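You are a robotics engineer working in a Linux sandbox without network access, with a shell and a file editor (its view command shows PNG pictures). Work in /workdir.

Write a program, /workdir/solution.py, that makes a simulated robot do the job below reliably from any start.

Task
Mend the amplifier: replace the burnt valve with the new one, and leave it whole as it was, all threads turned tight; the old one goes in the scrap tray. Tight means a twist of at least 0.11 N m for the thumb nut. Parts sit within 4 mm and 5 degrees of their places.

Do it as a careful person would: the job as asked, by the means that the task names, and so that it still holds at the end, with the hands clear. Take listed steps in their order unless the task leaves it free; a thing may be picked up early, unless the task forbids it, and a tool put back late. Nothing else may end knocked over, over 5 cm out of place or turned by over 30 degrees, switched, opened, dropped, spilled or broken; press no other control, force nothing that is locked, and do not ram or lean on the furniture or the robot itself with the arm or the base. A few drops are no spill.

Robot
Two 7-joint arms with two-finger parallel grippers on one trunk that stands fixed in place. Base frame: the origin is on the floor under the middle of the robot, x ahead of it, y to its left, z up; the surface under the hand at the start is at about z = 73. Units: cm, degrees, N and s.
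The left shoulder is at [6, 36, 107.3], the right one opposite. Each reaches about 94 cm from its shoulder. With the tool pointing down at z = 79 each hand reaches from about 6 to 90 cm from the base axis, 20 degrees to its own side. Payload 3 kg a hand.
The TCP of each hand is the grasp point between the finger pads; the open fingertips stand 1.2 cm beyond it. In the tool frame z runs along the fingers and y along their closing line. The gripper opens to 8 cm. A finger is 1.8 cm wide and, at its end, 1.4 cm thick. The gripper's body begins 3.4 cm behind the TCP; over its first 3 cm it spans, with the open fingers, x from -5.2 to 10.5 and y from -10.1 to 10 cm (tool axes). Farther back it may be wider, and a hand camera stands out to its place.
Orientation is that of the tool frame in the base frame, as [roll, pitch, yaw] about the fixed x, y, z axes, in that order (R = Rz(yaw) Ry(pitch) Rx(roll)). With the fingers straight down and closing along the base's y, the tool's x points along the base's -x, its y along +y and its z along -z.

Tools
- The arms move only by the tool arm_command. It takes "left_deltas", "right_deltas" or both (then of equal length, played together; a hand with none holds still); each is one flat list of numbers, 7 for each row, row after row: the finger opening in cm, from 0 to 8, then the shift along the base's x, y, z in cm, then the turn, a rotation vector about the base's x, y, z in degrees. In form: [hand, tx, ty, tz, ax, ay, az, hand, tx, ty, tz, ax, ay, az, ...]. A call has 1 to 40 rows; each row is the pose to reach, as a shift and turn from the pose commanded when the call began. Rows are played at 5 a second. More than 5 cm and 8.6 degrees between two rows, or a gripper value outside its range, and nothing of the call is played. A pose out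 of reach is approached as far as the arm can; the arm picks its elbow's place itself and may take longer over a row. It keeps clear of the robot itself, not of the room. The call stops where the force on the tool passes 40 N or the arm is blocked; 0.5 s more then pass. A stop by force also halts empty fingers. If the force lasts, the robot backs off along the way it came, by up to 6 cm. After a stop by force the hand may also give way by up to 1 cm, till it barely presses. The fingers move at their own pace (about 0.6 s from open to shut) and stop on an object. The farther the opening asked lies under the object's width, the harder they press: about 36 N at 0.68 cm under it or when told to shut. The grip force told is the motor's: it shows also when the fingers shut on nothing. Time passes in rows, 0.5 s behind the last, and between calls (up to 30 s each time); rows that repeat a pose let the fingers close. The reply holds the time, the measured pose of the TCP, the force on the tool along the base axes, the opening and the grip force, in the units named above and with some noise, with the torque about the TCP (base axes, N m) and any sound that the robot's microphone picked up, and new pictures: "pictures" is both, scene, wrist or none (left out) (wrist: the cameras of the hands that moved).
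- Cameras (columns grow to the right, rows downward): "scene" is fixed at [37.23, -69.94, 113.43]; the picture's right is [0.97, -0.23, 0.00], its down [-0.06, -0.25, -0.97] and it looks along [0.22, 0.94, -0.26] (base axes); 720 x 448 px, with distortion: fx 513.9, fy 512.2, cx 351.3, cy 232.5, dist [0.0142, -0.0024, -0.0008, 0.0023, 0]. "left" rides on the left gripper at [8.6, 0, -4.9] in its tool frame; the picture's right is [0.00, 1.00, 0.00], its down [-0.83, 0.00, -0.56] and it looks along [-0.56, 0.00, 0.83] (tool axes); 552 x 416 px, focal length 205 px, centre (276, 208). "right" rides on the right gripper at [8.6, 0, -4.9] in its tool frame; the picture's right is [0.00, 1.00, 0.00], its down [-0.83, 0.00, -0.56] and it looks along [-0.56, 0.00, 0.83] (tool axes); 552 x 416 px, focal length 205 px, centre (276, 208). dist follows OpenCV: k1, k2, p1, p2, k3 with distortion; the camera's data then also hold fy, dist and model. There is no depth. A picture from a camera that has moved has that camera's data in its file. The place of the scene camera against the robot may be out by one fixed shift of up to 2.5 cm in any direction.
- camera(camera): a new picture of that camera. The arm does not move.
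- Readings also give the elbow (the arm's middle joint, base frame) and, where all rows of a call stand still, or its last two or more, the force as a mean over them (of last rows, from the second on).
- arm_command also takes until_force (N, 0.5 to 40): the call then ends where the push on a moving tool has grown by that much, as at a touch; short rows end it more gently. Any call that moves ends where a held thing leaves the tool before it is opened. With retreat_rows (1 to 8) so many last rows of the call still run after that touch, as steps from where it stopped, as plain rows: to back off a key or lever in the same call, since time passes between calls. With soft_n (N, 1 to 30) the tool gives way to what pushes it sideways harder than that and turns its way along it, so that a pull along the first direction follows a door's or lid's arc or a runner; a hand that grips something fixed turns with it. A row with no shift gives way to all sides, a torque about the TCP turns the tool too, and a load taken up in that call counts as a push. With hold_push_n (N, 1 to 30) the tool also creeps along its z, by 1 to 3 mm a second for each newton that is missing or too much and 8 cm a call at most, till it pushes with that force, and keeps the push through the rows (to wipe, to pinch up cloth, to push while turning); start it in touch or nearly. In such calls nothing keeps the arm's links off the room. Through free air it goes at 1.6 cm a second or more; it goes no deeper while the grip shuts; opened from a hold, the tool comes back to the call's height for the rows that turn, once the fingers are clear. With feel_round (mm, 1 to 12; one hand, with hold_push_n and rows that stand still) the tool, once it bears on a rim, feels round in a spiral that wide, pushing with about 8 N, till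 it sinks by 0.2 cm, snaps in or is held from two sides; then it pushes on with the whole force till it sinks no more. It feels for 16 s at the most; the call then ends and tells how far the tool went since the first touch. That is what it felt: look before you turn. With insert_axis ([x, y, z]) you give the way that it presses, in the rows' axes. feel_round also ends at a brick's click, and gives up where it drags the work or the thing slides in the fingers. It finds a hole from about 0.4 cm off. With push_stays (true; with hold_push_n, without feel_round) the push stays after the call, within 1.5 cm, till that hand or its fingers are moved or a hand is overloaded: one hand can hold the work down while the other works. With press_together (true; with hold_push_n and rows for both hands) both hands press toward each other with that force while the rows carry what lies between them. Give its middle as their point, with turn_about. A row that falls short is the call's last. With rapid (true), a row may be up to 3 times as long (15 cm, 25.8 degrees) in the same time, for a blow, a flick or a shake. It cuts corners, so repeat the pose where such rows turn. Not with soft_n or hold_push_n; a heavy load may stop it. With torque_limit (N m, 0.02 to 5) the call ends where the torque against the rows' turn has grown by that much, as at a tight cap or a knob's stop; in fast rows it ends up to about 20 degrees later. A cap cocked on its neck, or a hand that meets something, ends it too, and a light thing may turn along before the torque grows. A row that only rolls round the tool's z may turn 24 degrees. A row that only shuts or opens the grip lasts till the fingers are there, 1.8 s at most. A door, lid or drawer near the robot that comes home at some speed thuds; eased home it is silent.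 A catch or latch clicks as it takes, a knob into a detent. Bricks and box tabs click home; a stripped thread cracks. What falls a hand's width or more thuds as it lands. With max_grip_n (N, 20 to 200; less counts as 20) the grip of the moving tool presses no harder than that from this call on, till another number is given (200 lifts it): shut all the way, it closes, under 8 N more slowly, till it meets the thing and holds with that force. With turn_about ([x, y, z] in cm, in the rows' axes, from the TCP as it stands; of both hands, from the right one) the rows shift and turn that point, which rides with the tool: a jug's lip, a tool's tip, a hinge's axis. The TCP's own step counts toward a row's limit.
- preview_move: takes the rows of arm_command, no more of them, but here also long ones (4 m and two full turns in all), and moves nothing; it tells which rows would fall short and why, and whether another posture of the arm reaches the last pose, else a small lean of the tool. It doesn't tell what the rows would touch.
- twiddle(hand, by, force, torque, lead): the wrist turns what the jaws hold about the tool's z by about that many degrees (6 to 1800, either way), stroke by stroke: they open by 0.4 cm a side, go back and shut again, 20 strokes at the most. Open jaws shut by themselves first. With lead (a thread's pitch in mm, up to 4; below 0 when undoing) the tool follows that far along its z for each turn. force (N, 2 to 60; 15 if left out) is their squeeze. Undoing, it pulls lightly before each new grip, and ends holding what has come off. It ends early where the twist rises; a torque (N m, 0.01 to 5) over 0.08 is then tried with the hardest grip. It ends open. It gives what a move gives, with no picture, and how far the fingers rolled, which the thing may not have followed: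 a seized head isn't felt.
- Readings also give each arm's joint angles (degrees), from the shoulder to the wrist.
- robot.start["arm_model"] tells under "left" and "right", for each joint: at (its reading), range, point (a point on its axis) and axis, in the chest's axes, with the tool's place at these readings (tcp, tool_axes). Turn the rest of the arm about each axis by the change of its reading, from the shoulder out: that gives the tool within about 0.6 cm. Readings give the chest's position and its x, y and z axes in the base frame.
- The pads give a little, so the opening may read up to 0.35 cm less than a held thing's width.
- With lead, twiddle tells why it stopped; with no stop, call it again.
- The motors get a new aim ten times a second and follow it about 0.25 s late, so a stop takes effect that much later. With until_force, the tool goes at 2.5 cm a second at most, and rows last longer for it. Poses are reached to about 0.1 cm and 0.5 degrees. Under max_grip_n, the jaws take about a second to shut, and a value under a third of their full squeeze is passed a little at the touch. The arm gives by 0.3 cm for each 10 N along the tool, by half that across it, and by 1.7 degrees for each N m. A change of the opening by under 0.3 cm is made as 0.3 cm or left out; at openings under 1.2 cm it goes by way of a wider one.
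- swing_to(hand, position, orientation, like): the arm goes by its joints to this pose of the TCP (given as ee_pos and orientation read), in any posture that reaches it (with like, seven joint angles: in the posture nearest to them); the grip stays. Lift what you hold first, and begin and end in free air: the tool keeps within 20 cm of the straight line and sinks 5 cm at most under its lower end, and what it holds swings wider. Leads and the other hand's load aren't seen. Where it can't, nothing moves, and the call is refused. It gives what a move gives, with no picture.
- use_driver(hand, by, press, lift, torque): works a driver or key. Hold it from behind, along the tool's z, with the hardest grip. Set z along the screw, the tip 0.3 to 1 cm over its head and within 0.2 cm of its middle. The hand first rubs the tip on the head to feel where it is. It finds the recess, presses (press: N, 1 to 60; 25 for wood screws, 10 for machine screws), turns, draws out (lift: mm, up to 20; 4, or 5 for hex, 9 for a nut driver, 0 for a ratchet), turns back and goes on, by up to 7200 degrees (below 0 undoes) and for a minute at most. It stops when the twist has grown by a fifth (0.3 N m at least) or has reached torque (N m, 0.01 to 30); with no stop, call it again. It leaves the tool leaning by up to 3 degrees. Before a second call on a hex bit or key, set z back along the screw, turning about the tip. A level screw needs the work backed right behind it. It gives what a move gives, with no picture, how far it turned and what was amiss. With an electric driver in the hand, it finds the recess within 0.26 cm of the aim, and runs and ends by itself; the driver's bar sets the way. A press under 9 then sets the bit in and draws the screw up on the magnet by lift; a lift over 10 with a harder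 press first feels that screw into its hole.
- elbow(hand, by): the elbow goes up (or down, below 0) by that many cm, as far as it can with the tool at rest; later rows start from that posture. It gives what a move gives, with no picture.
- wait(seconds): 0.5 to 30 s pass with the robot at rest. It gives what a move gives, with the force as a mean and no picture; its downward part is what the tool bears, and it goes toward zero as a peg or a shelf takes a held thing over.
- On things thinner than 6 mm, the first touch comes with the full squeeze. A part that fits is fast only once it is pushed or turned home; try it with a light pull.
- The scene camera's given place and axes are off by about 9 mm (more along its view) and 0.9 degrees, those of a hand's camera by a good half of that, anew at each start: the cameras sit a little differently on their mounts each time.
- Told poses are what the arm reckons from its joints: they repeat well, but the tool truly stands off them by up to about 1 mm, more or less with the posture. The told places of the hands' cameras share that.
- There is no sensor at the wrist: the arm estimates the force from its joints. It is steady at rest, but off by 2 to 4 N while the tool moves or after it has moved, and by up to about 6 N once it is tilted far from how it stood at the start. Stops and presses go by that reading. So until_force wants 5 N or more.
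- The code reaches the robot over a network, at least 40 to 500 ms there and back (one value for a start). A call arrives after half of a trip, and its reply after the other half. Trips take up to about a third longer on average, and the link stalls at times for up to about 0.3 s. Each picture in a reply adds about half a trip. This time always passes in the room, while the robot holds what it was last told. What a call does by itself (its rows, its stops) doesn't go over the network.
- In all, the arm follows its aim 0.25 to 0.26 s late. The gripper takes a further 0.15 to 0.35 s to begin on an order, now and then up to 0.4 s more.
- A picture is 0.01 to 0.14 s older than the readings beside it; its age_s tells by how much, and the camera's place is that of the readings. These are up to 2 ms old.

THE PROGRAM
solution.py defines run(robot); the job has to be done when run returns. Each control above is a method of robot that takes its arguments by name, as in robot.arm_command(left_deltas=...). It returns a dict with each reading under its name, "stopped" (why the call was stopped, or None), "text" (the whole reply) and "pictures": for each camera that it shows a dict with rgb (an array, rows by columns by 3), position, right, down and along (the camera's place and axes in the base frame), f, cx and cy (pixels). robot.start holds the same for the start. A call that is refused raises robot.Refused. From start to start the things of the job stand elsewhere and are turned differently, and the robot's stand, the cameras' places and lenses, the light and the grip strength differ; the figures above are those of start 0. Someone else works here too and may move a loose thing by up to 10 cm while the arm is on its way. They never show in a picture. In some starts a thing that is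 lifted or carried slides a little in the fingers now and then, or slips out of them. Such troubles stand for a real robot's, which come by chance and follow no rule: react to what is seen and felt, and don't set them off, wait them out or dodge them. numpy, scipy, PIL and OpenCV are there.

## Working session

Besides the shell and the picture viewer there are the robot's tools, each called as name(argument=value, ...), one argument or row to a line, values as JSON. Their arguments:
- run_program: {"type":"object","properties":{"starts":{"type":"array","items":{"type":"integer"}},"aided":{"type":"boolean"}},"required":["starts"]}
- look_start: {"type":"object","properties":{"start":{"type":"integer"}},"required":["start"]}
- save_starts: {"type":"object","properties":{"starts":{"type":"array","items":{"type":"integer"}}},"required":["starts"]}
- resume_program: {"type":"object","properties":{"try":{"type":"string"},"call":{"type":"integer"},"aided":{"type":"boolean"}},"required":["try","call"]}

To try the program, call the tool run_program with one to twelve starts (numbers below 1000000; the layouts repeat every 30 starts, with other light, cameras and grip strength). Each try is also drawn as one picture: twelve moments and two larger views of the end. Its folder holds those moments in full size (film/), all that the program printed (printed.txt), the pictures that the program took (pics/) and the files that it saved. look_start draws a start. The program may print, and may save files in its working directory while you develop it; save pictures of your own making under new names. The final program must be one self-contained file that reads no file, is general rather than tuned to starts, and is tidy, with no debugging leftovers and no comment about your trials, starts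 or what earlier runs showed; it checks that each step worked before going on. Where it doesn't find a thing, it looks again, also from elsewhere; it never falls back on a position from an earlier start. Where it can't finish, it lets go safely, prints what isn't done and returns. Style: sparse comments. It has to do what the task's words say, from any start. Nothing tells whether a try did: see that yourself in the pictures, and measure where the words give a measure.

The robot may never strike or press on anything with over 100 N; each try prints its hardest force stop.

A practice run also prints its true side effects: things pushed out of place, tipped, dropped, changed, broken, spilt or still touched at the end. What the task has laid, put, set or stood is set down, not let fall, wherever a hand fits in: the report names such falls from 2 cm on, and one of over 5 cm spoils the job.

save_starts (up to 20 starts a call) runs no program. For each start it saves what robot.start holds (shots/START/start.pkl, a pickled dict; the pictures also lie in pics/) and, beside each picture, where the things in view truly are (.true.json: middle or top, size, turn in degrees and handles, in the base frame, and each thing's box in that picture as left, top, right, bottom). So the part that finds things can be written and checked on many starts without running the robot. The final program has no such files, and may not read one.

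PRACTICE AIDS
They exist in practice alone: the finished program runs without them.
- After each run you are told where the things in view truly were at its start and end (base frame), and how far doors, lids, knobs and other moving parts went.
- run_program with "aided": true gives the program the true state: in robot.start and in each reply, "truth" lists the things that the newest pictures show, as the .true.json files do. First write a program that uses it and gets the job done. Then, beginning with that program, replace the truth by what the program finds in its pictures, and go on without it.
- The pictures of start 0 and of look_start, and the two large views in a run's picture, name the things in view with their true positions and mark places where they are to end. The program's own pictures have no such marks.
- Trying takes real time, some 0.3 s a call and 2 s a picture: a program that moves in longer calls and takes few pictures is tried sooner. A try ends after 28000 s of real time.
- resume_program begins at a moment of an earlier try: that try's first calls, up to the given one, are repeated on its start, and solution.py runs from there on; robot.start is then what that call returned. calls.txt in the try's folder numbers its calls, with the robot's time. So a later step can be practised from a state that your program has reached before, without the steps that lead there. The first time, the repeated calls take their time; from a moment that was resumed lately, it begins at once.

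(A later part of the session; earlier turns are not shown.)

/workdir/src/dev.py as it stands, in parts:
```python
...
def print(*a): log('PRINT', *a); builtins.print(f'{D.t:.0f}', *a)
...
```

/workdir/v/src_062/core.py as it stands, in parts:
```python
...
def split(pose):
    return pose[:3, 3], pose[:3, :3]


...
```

```bash
cd /workdir; grep -v "POSTURE\|anyhow\|resid" runs/065_start1023/log.txt | cut -c1-175 | head -40
```

```text
   875 c376 STEP 11 valve cage
   915 c388   #6 fallen left ? [39.46, 35.47, 75.5] yaw -81.9 share 0.75 | err [-1.84, -0.23] z 78.1 yaw -82.0 tilt 144 up [-0.57, -0.09, -0.81] x [0.14, -0.99, 0.01]
   942 c393   shoved [47.76, 36.84, 88.91] [0.59, 0.81, 0.0] [46.02, 36.51, 75.5]
   942 c393 PRINT Setback: the valve cage lay where no hand could grasp it
   964 c403   #9 fallen left ? [41.1, 36.14, 76.98] yaw -86.7 share 0.80 | err [-3.2, -0.06] z 77.6 yaw -86.0 tilt 103 up [-0.97, -0.06, -0.24] x [0.06, -1.0, 0.0]
   964 c404    preview left hand would fall short: row 7, 8, 9 (row 7: joint 4 at its end (1 is at the shoulder); short by 0.6 cm and 5.0 degrees; anothe ['left hand would fal
   964 c405    preview left hand would fall short: row 5, 6 (row 5: joint 4 at its end (1 is at the shoulder); short by 2.3 cm and 14.0 degrees; another  
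   994 c410   shoved [47.09, 36.52, 84.0] [0.66, 0.75, 0.0] [48.44, 36.57, 76.98]
   994 c410 PRINT Setback: the valve cage lay where no hand could grasp it
  1016 c420   #12 fallen left ? [49.61, 36.51, 77.22] yaw -87.9 share 0.88 | err [-3.29, -0.09] z 77.6 yaw -88.0 tilt 102 up [-0.98, -0.03, -0.19] x [0.04, -1.0, -0.01]
  1032 c424   #13 berth [57.6, 37.9] -90.0
  1042 c428   #14 again ? [49.61, 36.51, 77.22] yaw -87.9 share 0.88 | err [-7.89, 4.71] z 73.8 yaw -90.0 tilt 12
  1044 c430   #15 again ? [49.61, 36.51, 77.22] yaw -87.9 share 0.88 | err [-7.89, 4.71] z 73.8 yaw -90.0 tilt 12
  1048 c432   grip left valve cage 0.92 39.8 [47.03, 36.38, 77.05] ([-0.0, -2.6, 4.0], 'z', [0.51, 0.03, -0.86], 'turn', 101)
  1053 c434    stop left [46.99, 36.47, 88.02] the held thing left the tool; the commanded pose is now the measured o
  1053 c434 PRINT Setback: the valve cage slipped out of the fingers
  1066 c440    swing left
  1081 c446   #18 fallen left CAGE [56.6, 36.72, 82.7] yaw -87.6 share 0.91 | err [0.1, -0.08] z 79.3 yaw -87.0 tilt 0 up [0.0, 0.0, 1.0] x [0.04, -1.0, 0.0]
  1098 c448   #19 check_amp [0.06, 0.02] -0.1 alike 0.75
  1098 c448   #19 again DAMPER [58.65, 7.31, 88.0] yaw -90.1 share 0.98 | err [0.05, -0.09] z 87.3 yaw -90.0 tilt 0
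  1101 c450   #20 find left CAGE [56.56, 36.75, 82.7] yaw -87.3 share 0.99 | err [0.06, -0.05] z 79.3 yaw -87.0 tilt 0
  1106 c454   #21 again CAGE [56.47, 36.74, 82.7] yaw -87.3 share 0.98 | err [-0.03, -0.06] z 79.3 yaw -87.0 tilt 0
  1108 c456   #22 again CAGE [56.5, 36.74, 82.7] yaw -87.4 share 0.93 | err [-0.0, -0.06] z 79.3 yaw -87.0 tilt 0
  1113 c458   grip left valve cage 0.92 39.9 [56.49, 36.74, 85.26] handy
  1120 c462   #23 hold  pose [0.0, 0.0, 2.5] 0.0 now ([0.17, 0.0, 2.5], -0.0) | true [0.0, 0.05, 6.12] tilt 1
  1130 c465    stop left [58.57, 8.9, 91.67] touch
  1134 c468   #24 again CAGE [58.56, 8.87, 88.9] yaw -90.0 share 0.94 | err [-0.04, -0.03] z 85.5 yaw -90.0 tilt 0
  1134 c468 PRINT put the cage back True
  1134 c468 STEP 12
  1142 c471   #25 check_amp [0.02, 0.02] 0.1 alike 0.78
  1142 c471   NUTS [(-86.0, 73.6), (-85.0, 73.8), (-88.0, 73.6), (-86.0, 73.6)]
  1152 c475 END cpu 78
```

```bash
cd /workdir; cat runs/062_start1020/printed.txt | head; python3 - <<'E'
L=[l.split() for l in open('/workdir/runs/062_start1020/calls.txt')]
n=0;out=[]
for i,l in enumerate(L):
    if l[3]=='camera': n+=1
    if l[3] in('wait','swing_to'): print(l,n)
prev=0
for l in L[400:]:
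    t=float(l[1]); out.append(f"{l[0]}{l[3][0]}:{t-prev:.1f}"); prev=t
print(' '.join(out))
E
```

```text
Setback: the thumb nut slipped out of the fingers
Setback: the thumb nut slipped out of the fingers
The amplifier is mended.
['98', '252.7', 's', 'swing_to'] 18
['125', '345.0', 's', 'wait'] 20
['177', '463.4', 's', 'swing_to'] 24
['500', '1097.2', 's', 'wait'] 77
['566', '1207.3', 's', 'swing_to'] 90
['673', '1469.5', 's', 'wait'] 103
401a:857.8 402a:6.2 403a:6.2 404a:6.4 405a:6.2 406a:6.2 407a:6.1 408a:3.4 409a:1.2 410a:3.2 411a:1.4 412a:4.8 413a:1.4 414a:3.6 415a:2.2 416a:1.4 417a:1.4 418a:1.3 419a:1.4 420a:2.0 421a:1.2 422a:2.4 423c:0.1 424a:2.2 425c:0.1 426a:3.0 427a:1.6 428c:0.1 429a:2.0 430a:1.5 431a:1.6 432c:0.1 433p:2.6 434a:1.8 435a:1.6 436a:1.6 437c:0.1 438a:1.4 439c:0.2 440a:2.6 441a:1.6 442a:1.6 443a:1.1 444a:1.1 445a:2.1 446a:2.0 447c:0.1 448a:1.2 449a:2.5 450a:1.2 451a:1.0 452a:4.4 453a:6.3 454a:6.0 455a:6.0 456a:6.3 457a:6.2 458a:6.2 459a:6.3 460a:6.0 461a:3.4 462a:1.5 463a:3.2 464a:1.6 465a:6.6 466a:1.4 467a:4.8 468a:1.6 469a:1.3 470a:1.2 471a:1.2 472a:1.6 473a:2.1 474a:1.2 475a:3.4 476a:3.9 477c:0.1 478a:2.4 479c:0.3 480a:3.7 481a:1.6 482c:0.1 483a:2.0 484a:1.7 485a:1.6 486c:0.2 487p:2.0 488a:1.8 489a:2.4 490a:1.8 491c:0.1 492a:1.4 493c:0.1 494a:1.2 495a:2.4 496a:1.6 497a:1.7 498a:1.0 499a:1.6 500w:3.6 501a:1.1 502a:1.4 503a:2.0 504a:2.6 505c:0.1 506a:2.2 507c:0.1 508a:3.8 509a:1.6 510c:0.1 511a:1.9 512a:1.5 513a:1.6 514c:0.1 515p:3.5 516a:1.9 517a:1.5 518c:0.1 519p:0.4 520p:0.4 521a:3.6 522a:1.7 523c:0.1 524a:1.3 525c:0.1 526a:2.6 527a:1.1 528a:1.6 529a:1.1 530a:1.8 531a:3.6 532a:1.2 533a:1.6 534a:2.0 535a:1.7 536c:0.1 537a:3.9 538a:1.6 539c:0.1 540a:2.0 541a:1.6 542a:1.7 543c:0.0 544p:2.8 545a:1.8 546a:3.8 547c:0.1 548p:0.5 549p:0.1 550a:3.8 551a:1.6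 552c:0.1 553a:1.4 554c:0.1 555a:1.1 556a:2.5 557a:1.6 558a:1.6 559a:1.1 560a:3.1 561a:4.1 562a:1.4 563a:1.7 564a:2.0 565a:4.4 566s:5.4 567a:2.8 568c:0.1 569a:3.3 570a:1.7 571c:0.0 572a:2.0 573a:1.5 574a:1.6 575c:0.1 576p:2.8 577a:1.8 578a:2.4 579a:1.6 580c:0.1 581a:1.5 582c:0.1 583a:1.2 584a:2.4 585a:1.4 586a:1.6 587a:1.1 588a:2.6 589a:2.1 590a:2.0 591c:0.1 592a:1.3 593a:2.6 594a:1.4 595a:1.1 596a:3.6 597a:6.2 598a:6.2 599a:6.3 600a:6.1 601a:6.2 602a:6.2 603a:6.2 604a:6.1 605a:3.5 606a:1.6 607a:3.2 608a:1.6 609a:6.2 610a:1.4 611a:4.2 612a:1.8 613a:1.8 614a:1.3 615a:1.2 616a:1.4 617a:2.0 618a:1.2 619a:4.2 620c:0.1 621a:2.1 622c:0.2 623a:3.3 624a:1.8 625c:0.0 626a:2.0 627a:1.4 628a:1.6 629c:0.1 630p:2.0 631a:1.8 632a:2.5 633a:1.6 634c:0.1 635a:1.4 636c:0.1 637a:1.2 638a:2.4 639a:1.6 640a:1.6 641a:1.1 642a:2.0 643a:2.0 644a:2.1 645c:0.1 646a:1.1 647a:3.1 648a:1.2 649a:1.0 650a:3.4 651a:6.3 652a:6.0 653a:5.8 654a:6.0 655a:6.0 656a:6.1 657a:6.2 658a:6.2 659a:3.4 660a:1.2 661a:3.4 662a:1.4 663a:5.1 664a:1.4 665a:3.9 666a:1.6 667a:1.3 668a:1.4 669a:1.3 670a:1.4 671a:2.0 672a:1.2 673w:3.6 674a:1.8 675a:1.2 676a:4.6
```

View /workdir/runs/062_start1020/film.png

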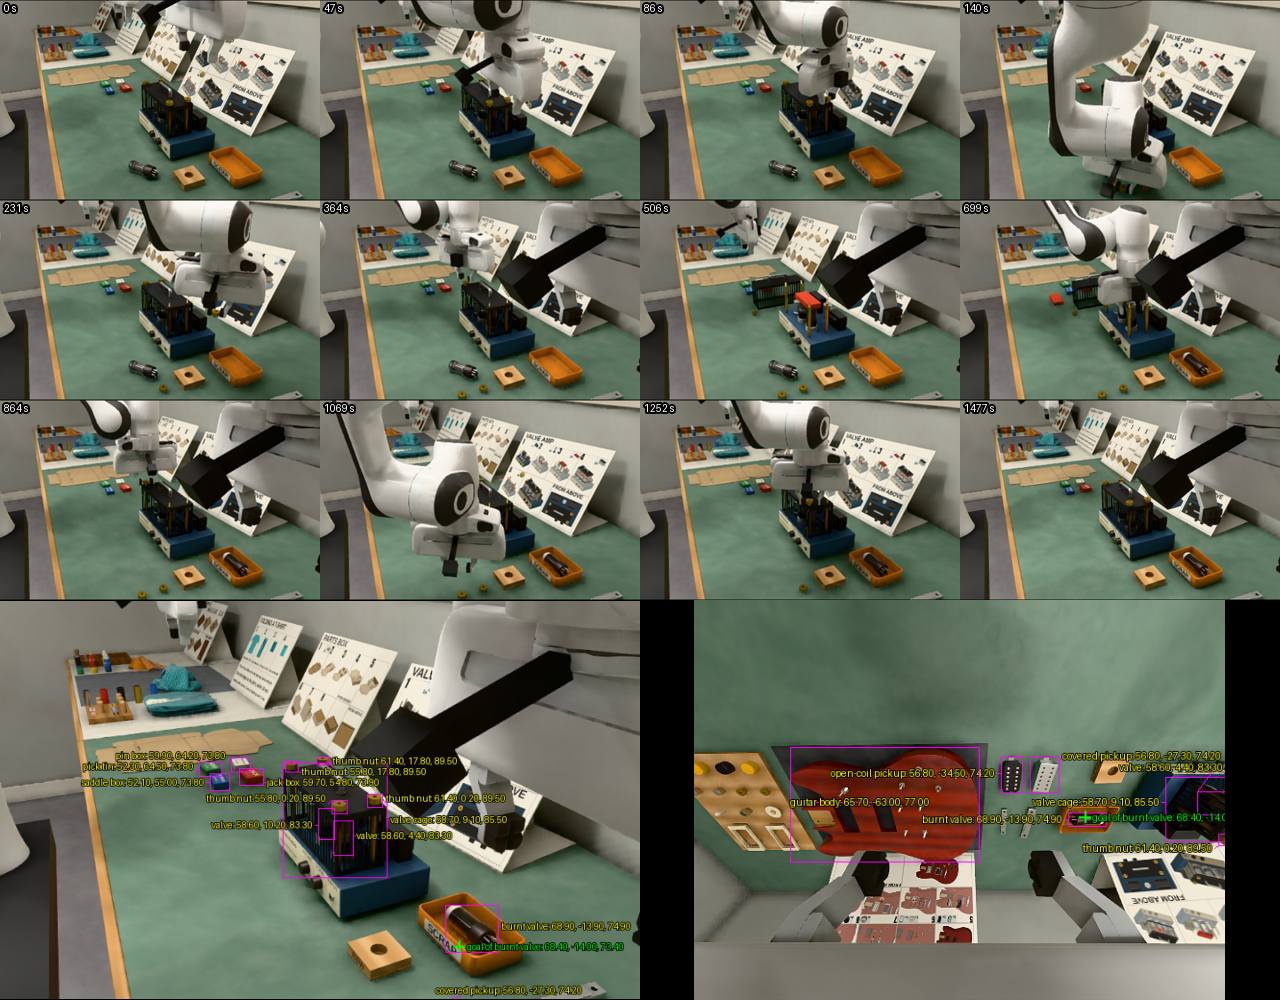

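```bash
cd /workdir && ./b.sh && wc solution.py && awk 'length>120' solution.py | head && python3 -m pyflakes solution.py 2>&1 | head; cat b.sh
```

```text
1892 solution.py
 1892 10960 92978 solution.py
python3.13: No module named pyflakes
#!/bin/sh
# ./b.sh -> final ; ./b.sh dev [extra.py] -> with logging
cd /workdir; cat src/core.py src/room.py src/see.py src/things.py src/arm.py src/job.py > solution.py
if [ "$1" = dev ]; then cat src/dev.py $2 >> solution.py; fi
python3 -m py_compile solution.py && wc -l solution.py
```

```bash
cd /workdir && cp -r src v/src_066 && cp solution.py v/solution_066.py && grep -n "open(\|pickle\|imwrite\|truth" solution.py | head
```

```text
(no output)
```

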